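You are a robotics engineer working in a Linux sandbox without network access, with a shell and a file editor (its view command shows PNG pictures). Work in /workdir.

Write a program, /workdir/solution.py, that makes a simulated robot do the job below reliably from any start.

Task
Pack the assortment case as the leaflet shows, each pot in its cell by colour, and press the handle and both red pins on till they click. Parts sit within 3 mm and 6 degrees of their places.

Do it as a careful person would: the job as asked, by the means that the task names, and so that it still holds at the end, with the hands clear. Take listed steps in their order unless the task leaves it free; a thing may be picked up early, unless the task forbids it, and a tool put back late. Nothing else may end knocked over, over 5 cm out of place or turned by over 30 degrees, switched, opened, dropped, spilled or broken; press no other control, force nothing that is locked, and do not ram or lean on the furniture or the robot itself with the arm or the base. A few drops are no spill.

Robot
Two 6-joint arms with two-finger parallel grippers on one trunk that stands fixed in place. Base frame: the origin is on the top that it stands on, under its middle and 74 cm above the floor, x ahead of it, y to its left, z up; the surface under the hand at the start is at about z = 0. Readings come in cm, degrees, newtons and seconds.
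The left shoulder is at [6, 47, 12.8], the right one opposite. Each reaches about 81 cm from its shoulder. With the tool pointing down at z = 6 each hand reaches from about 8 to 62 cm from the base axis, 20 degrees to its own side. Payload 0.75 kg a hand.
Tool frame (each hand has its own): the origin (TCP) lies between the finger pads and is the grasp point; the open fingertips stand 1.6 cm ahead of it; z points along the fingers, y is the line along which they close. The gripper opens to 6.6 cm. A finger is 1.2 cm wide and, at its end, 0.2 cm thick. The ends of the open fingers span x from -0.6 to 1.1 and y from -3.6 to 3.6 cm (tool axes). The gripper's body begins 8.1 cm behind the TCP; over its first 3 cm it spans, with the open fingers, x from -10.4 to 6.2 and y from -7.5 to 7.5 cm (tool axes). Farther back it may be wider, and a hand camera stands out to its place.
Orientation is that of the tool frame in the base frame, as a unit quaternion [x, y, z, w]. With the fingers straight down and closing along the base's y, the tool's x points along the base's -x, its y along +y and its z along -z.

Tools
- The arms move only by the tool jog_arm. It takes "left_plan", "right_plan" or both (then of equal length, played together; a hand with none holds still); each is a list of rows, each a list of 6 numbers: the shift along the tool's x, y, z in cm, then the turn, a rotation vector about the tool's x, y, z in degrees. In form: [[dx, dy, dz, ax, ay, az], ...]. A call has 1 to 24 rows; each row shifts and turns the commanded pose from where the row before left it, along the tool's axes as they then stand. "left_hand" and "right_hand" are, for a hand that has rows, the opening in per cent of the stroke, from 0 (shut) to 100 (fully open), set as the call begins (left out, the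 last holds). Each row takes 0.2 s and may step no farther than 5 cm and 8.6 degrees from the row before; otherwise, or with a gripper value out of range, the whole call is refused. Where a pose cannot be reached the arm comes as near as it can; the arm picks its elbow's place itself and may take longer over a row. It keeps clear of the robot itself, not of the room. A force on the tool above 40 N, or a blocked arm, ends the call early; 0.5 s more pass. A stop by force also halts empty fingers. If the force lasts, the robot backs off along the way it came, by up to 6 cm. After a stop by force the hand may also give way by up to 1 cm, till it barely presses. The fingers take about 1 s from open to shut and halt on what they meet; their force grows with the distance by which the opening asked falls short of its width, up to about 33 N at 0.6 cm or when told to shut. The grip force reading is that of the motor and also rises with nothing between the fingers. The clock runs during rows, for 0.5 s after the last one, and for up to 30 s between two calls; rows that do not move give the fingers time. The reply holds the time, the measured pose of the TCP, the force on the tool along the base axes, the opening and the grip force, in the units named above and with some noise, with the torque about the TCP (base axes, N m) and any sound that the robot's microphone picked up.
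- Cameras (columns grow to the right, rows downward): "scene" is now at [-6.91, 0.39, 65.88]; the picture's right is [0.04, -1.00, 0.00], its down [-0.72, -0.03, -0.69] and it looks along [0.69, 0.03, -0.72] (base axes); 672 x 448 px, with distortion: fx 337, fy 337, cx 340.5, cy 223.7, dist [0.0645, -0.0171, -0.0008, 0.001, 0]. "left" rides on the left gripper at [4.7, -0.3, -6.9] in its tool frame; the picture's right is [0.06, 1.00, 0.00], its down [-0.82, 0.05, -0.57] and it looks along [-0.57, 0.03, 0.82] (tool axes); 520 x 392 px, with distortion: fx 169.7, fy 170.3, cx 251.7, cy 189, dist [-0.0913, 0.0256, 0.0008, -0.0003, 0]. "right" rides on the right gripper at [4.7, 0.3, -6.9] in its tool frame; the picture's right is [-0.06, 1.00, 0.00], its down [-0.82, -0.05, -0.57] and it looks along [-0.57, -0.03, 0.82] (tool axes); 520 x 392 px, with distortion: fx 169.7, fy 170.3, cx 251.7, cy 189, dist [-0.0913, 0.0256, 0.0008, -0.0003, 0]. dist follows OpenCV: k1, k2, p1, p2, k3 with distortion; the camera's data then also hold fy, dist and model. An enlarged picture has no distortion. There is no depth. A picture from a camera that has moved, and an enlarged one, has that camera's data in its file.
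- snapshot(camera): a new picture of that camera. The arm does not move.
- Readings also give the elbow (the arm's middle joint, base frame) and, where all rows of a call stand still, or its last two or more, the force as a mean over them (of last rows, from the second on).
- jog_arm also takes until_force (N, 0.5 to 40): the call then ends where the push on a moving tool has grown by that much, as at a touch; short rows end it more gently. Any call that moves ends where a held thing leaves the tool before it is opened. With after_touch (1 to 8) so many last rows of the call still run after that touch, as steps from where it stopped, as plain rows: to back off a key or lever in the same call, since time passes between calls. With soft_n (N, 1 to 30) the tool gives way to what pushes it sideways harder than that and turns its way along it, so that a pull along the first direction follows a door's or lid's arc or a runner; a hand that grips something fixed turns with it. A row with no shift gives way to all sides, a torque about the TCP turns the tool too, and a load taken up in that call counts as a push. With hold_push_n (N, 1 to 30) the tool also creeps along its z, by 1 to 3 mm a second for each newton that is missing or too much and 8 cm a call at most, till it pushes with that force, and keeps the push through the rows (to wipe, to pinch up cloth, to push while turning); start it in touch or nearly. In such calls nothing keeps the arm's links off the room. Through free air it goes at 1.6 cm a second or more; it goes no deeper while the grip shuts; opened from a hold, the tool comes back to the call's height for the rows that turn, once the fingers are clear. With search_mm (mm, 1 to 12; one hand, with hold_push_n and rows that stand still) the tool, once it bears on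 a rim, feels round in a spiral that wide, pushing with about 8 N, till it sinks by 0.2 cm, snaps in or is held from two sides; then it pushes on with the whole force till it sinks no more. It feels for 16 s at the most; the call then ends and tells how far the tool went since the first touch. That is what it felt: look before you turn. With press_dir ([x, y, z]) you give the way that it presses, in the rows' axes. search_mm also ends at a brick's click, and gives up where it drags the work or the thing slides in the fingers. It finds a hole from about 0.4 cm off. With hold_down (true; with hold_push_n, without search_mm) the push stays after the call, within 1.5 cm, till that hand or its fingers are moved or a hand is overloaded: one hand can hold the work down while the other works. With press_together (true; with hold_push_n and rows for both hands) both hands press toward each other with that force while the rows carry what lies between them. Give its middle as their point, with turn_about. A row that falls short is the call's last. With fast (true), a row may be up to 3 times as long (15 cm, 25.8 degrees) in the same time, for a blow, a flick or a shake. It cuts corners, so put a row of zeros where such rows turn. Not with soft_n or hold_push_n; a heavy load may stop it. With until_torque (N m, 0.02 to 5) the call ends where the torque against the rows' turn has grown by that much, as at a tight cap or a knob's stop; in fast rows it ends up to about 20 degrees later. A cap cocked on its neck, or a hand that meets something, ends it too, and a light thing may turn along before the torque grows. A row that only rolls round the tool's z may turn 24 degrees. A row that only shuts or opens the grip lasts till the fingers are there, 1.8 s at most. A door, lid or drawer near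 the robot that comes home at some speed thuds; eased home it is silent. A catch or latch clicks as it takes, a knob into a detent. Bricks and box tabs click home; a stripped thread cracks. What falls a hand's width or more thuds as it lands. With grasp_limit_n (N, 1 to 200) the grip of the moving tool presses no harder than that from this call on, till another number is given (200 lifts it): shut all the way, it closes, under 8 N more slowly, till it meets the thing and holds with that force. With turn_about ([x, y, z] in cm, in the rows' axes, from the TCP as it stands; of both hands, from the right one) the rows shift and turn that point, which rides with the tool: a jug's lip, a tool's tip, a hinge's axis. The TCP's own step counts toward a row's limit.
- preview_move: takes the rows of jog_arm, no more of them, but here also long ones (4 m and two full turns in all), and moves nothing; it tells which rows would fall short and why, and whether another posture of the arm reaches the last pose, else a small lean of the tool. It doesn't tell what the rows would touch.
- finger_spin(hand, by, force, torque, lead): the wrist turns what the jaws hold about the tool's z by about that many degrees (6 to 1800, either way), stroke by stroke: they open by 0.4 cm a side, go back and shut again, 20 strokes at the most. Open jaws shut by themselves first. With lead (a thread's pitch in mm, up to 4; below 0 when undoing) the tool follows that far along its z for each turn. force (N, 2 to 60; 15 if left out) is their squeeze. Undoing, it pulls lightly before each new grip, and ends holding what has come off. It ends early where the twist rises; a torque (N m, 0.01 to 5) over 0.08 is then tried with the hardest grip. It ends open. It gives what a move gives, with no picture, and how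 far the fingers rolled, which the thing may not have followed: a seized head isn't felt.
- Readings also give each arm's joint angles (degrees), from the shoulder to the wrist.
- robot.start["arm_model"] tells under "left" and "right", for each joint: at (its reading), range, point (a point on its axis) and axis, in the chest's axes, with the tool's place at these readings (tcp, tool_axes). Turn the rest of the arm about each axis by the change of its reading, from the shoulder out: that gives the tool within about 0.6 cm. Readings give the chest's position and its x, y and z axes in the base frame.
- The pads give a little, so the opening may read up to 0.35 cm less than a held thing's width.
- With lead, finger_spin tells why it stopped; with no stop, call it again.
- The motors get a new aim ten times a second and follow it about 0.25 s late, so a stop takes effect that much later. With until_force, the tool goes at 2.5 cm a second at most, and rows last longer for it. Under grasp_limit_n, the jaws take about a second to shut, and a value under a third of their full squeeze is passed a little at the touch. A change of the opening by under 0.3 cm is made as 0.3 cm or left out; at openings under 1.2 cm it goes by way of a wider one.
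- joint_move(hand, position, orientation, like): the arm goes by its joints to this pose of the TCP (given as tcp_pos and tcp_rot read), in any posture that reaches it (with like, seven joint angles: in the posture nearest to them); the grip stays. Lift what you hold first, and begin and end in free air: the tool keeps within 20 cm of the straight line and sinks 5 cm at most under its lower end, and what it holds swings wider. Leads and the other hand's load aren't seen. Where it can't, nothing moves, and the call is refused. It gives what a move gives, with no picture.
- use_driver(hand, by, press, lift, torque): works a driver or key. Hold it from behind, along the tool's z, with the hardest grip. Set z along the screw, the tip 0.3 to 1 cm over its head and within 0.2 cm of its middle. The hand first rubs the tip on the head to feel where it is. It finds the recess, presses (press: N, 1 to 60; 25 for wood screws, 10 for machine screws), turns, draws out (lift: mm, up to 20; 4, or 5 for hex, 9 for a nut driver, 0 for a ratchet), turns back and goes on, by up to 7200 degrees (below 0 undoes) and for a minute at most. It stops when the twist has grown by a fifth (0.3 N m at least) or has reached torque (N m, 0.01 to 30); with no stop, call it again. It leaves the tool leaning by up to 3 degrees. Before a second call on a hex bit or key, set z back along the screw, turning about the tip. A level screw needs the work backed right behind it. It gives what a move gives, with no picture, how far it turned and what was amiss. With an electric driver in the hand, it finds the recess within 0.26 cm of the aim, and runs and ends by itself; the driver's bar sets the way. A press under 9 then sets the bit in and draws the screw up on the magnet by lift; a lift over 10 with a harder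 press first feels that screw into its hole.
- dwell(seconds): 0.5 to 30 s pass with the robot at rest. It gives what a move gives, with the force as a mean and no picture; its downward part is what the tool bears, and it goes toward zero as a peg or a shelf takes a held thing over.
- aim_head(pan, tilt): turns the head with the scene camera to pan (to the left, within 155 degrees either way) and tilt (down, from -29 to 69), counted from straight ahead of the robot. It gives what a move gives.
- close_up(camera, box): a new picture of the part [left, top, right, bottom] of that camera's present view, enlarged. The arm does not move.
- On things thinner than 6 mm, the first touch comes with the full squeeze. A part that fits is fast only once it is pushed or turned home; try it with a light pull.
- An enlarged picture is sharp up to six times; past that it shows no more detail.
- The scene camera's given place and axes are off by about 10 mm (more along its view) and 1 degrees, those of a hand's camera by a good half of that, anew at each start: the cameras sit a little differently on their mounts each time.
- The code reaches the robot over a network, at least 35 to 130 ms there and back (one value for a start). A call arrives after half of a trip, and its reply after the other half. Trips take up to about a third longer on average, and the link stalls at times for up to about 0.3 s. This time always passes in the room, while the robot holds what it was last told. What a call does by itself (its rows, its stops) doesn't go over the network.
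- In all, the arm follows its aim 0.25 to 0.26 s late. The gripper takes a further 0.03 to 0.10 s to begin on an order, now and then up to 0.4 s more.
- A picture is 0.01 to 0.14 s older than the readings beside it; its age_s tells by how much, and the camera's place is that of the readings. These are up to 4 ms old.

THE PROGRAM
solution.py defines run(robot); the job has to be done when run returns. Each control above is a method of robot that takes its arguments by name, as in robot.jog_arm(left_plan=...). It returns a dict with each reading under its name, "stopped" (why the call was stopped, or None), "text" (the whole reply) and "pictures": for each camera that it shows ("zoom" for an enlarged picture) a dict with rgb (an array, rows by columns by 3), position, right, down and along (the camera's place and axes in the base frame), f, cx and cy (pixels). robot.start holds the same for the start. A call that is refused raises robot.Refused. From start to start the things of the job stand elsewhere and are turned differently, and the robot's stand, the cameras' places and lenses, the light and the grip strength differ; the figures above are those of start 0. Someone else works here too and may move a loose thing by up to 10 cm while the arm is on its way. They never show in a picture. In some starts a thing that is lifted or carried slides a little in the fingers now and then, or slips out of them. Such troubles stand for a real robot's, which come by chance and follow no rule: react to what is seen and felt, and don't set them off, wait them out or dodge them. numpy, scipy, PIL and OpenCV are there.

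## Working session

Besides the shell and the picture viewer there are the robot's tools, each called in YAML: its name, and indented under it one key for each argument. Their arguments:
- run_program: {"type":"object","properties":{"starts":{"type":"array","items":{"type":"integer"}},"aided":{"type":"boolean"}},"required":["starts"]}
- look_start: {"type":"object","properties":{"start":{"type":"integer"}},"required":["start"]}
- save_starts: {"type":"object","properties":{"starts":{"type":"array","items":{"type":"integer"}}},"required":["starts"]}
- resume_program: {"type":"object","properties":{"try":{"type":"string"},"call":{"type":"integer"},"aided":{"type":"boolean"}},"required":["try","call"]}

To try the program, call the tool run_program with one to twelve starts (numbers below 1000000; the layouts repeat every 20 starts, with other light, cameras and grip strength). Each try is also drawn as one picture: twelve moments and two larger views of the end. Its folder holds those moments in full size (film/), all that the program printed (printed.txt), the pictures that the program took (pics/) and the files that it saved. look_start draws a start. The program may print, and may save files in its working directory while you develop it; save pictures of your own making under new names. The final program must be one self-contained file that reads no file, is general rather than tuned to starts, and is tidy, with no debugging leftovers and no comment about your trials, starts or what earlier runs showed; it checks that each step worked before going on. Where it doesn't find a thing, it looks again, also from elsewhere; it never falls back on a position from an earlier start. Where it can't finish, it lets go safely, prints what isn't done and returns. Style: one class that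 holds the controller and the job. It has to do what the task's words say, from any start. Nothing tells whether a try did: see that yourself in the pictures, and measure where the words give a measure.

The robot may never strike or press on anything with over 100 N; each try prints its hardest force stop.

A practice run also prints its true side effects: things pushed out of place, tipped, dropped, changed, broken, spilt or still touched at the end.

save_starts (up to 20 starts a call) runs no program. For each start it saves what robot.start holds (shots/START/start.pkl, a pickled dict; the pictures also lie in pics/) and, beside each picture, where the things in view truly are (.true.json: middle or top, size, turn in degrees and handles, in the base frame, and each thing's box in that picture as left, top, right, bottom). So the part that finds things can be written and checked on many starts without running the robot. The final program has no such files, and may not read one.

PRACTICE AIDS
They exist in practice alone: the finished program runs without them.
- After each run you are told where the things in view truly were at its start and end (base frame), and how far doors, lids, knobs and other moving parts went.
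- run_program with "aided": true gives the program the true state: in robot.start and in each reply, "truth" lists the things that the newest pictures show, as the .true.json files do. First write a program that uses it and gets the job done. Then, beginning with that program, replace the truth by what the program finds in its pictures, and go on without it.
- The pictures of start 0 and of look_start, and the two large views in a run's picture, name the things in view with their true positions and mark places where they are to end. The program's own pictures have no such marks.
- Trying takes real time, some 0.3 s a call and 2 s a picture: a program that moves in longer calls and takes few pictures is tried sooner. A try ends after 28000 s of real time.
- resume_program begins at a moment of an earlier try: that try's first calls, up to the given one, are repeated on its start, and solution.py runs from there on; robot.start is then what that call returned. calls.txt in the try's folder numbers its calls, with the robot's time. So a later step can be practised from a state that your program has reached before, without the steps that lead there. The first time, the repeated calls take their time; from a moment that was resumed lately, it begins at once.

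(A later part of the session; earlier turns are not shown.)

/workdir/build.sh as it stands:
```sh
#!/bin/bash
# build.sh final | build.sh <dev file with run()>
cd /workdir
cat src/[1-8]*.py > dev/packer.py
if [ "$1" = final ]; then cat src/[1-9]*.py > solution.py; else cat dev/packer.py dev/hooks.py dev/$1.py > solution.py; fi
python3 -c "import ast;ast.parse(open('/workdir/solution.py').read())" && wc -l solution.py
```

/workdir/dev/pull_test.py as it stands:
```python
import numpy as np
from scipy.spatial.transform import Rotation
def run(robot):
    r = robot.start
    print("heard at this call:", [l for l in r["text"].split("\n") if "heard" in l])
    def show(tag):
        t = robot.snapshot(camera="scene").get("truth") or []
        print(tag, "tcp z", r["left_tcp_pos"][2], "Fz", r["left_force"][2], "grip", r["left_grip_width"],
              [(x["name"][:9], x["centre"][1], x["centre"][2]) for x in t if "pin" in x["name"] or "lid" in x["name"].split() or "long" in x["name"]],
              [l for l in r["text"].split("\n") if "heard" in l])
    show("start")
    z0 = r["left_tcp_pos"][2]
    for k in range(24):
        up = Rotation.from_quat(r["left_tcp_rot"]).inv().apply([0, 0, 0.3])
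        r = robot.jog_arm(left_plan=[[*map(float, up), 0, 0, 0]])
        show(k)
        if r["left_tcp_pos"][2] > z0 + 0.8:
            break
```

resume_program:
  try: "020_start212"
  call: 681
  aided: true

```text
start 212: the program ran to its end; ended at 935 s after 23 calls; force stops 0; side effects: ac pin0 is still touched; picture: runs/021_start212/film.png
truly, at the start (base frame, cm): long divider middle [47.0, 38.5, 2.3], turned -90.0 degrees; short divider middle [37.0, 41.5, 2.3], turned 0.0 degrees; short divider middle [37.0, 37.5, 2.3], turned 0.0 degrees; short divider middle [37.0, 33.5, 2.3], turned 0.0 degrees; blue-lidded pot middle [39.0, -11.5, 3.6], turned -90.0 degrees; yellow-lidded pot middle [32.6, -5.3, 3.6], turned -90.0 degrees; green-lidded pot middle [45.4, -11.5, 3.6], turned -90.0 degrees; red-lidded pot middle [32.6, -17.7, 3.6], turned -90.0 degrees; red-lidded pot middle [49.0, -20.8, 3.4], turned -102.0 degrees; blue-lidded pot middle [40.9, -21.9, 3.4], turned -148.0 degrees; yellow-lidded pot middle [32.6, -11.5, 3.6], turned -90.0 degrees; green-lidded pot middle [39.0, -5.3, 3.6], turned -90.0 degrees; clear case lid middle [44.0, 13.0, 3.2], turned -90.0 degrees; black case handle middle [23.7, 35.6, 1.7], turned -161.0 degrees; red locking pin middle [26.5, -8.7, 4.4], turned -90.0 degrees; red locking pin middle [26.5, -14.3, 4.4], turned -90.0 degrees
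truly, at the end (base frame, cm): long divider middle [30.4, 13.6, 3.0], turned -88.0 degrees; short divider middle [30.3, 18.5, 3.2], turned 2.0 degrees; short divider middle [30.4, 13.6, 3.0], turned 2.0 degrees; short divider middle [30.6, 8.7, 2.8], turned 2.0 degrees; blue-lidded pot middle [32.6, 21.0, 4.5], turned -42.0 degrees; yellow-lidded pot middle [32.8, 16.1, 4.3], turned -89.0 degrees; green-lidded pot middle [28.3, 6.1, 4.0], turned -88.0 degrees; red-lidded pot middle [33.2, 6.3, 4.0], turned -88.0 degrees; red-lidded pot middle [27.7, 20.8, 4.6], turned -10.0 degrees; blue-lidded pot middle [27.9, 16.0, 4.4], turned -160.0 degrees; yellow-lidded pot middle [28.1, 11.1, 4.2], turned -88.0 degrees; green-lidded pot middle [33.1, 11.2, 4.2], turned -89.0 degrees; clear case lid middle [30.5, 13.5, 6.1], turned -88.0 degrees; black case handle middle [30.6, 13.4, 9.2], turned 92.0 degrees; red locking pin middle [30.1, 25.1, 6.3], turned -99.0 degrees; red locking pin middle [26.3, -14.1, 4.4], turned -89.0 degrees
heard at this call: ['heard: snap']
start tcp z 8.44 Fz 17.5 grip 1.06 [('long divi', 12.9, 2.5), ('clear cas', 12.9, 5.6), ('red locki', 24.2, 5.4), ('red locki', -14.3, 4.4)] ['heard: snap']
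0 tcp z 8.44 Fz 12.5 grip 1.06 [('long divi', 12.9, 2.5), ('clear cas', 12.9, 5.6), ('red locki', 24.2, 5.4), ('red locki', -14.3, 4.4)] []
1 tcp z 8.42 Fz 7.8 grip 1.06 [('long divi', 12.9, 2.5), ('clear cas', 12.9, 5.6), ('red locki', 24.4, 5.4), ('red locki', -14.3, 4.4)] []
2 tcp z 8.4 Fz 2.0 grip 1.06 [('long divi', 13.0, 2.5), ('clear cas', 12.9, 5.6), ('red locki', 24.4, 5.3), ('red locki', -14.3, 4.4)] []
3 tcp z 8.4 Fz -3.1 grip 1.06 [('long divi', 13.0, 2.5), ('clear cas', 13.0, 5.6), ('red locki', 24.6, 5.3), ('red locki', -14.3, 4.4)] []
4 tcp z 8.41 Fz -6.9 grip 1.06 [('long divi', 13.1, 2.5), ('clear cas', 13.0, 5.6), ('red locki', 24.6, 5.4), ('red locki', -14.3, 4.4)] []
5 tcp z 8.45 Fz -8.0 grip 1.06 [('long divi', 13.2, 2.5), ('clear cas', 13.1, 5.6), ('red locki', 24.7, 5.4), ('red locki', -14.2, 4.4)] []
6 tcp z 8.45 Fz -9.7 grip 1.06 [('long divi', 13.2, 2.5), ('clear cas', 13.2, 5.6), ('red locki', 24.8, 5.4), ('red locki', -14.2, 4.4)] []
7 tcp z 8.56 Fz -11.3 grip 1.06 [('long divi', 13.3, 2.6), ('clear cas', 13.2, 5.7), ('red locki', 24.8, 5.5), ('red locki', -14.1, 4.4)] []
8 tcp z 8.72 Fz -11.9 grip 1.06 [('long divi', 13.3, 2.7), ('clear cas', 13.2, 5.8), ('red locki', 24.9, 5.7), ('red locki', -14.1, 4.4)] []
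9 tcp z 8.97 Fz -12.6 grip 1.06 [('long divi', 13.3, 2.8), ('clear cas', 13.2, 5.9), ('red locki', 24.9, 5.9), ('red locki', -14.1, 4.4)] []
10 tcp z 9.34 Fz -7.7 grip 1.06 [('long divi', 13.6, 3.0), ('clear cas', 13.5, 6.1), ('red locki', 25.1, 6.3), ('red locki', -14.1, 4.4)] []
```

```bash
cd /workdir && cp solution.py dev/pull_test.py && ./build.sh final && cmp solution.py /tmp/final_020.py && echo restored
```

```text
1996 solution.py
restored
```

```bash
cd /workdir && python3 - <<'EOF'
import cv2,glob,json,numpy as np,re
rows=[]
for s in (217,219):
    fs=sorted(glob.glob(f'runs/020_start{s}/pics/*.png'),key=lambda f:int(f.split('/')[-1].split('_')[0]))
    J=[json.load(open(f[:-4]+'.json')) for f in fs]
    def scene(j):
        p=j.get('position') or j.get('pos'); return p is not None and p[2]>55
    sc=[scene(j) for j in J]
    runs=[i for i in range(len(fs)-2) if all(sc[i:i+3]) and i>25 and not sc[i-1]]
    print(s,[fs[i].split('/')[-1] for i in runs], list(J[0].keys()))
    for i in runs[-1:]:
        pick=[fs[k] for k in (i-2,i-1,i+1,i+2)]
        ims=[]
        for f in pick:
            im=cv2.resize(cv2.imread(f),(480,340)); cv2.putText(im,f"{s} "+f.split('/')[-1],(4,16),0,.55,(0,255,255),1); ims.append(im)
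        rows.append(np.hstack(ims))
cv2.imwrite('/tmp/slips.png',np.vstack(rows))
EOF
cmp solution.py runs/020_start219/solution.py && echo "solution.py is the version that ran"
```

```text
217 ['327_zoom.png'] ['position', 'right', 'down', 'along', 'f', 'cx', 'cy', 'fy', 'dist', 'model', 'age_s']
219 ['316_zoom.png'] ['position', 'right', 'down', 'along', 'f', 'cx', 'cy', 'fy', 'dist', 'model', 'age_s']
solution.py is the version that ran
```

View /tmp/slips.png

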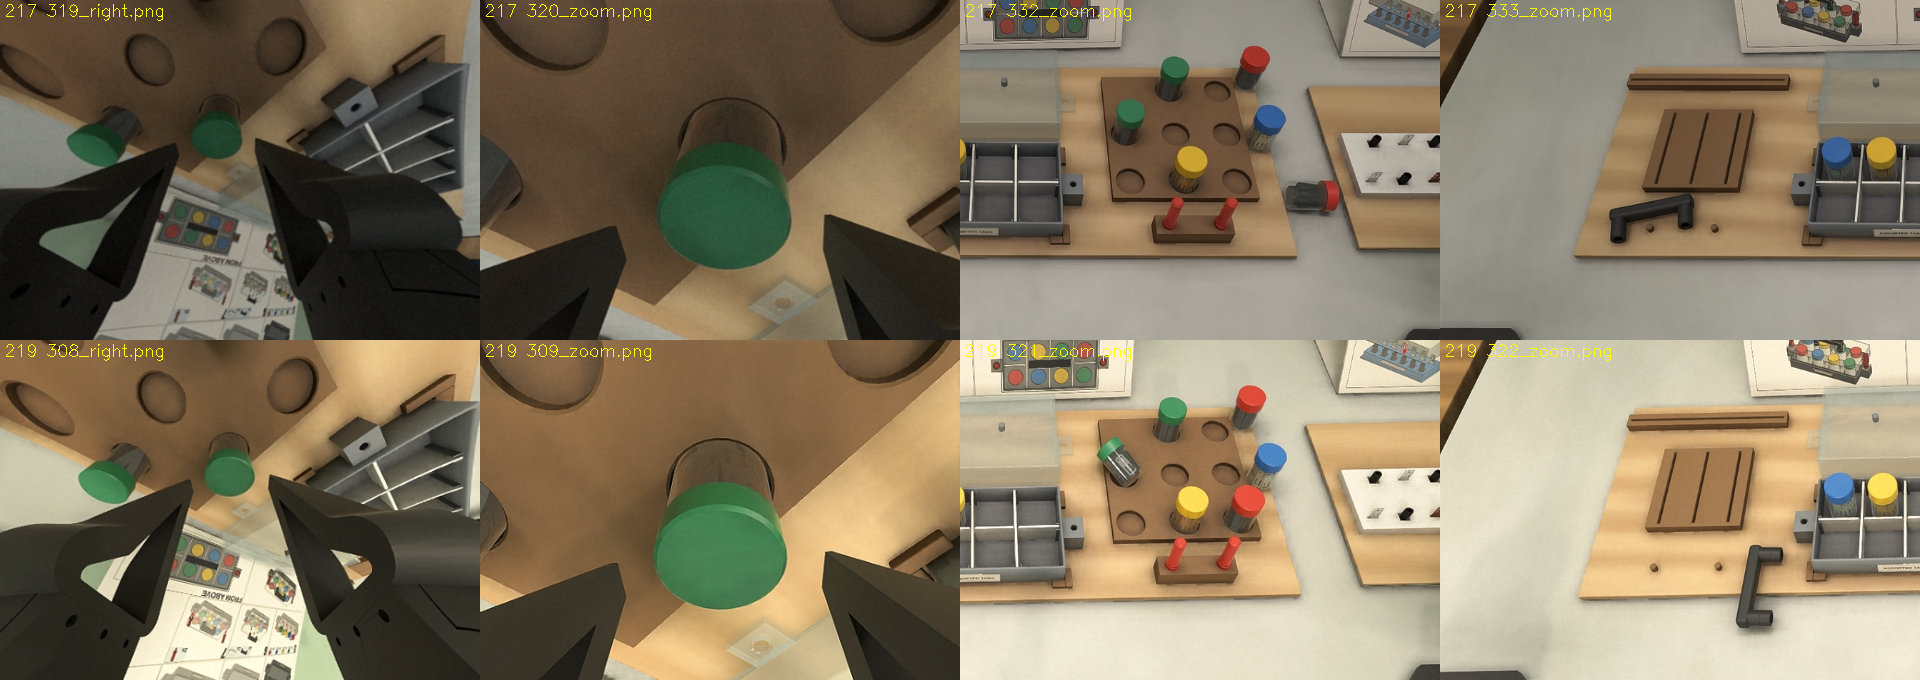

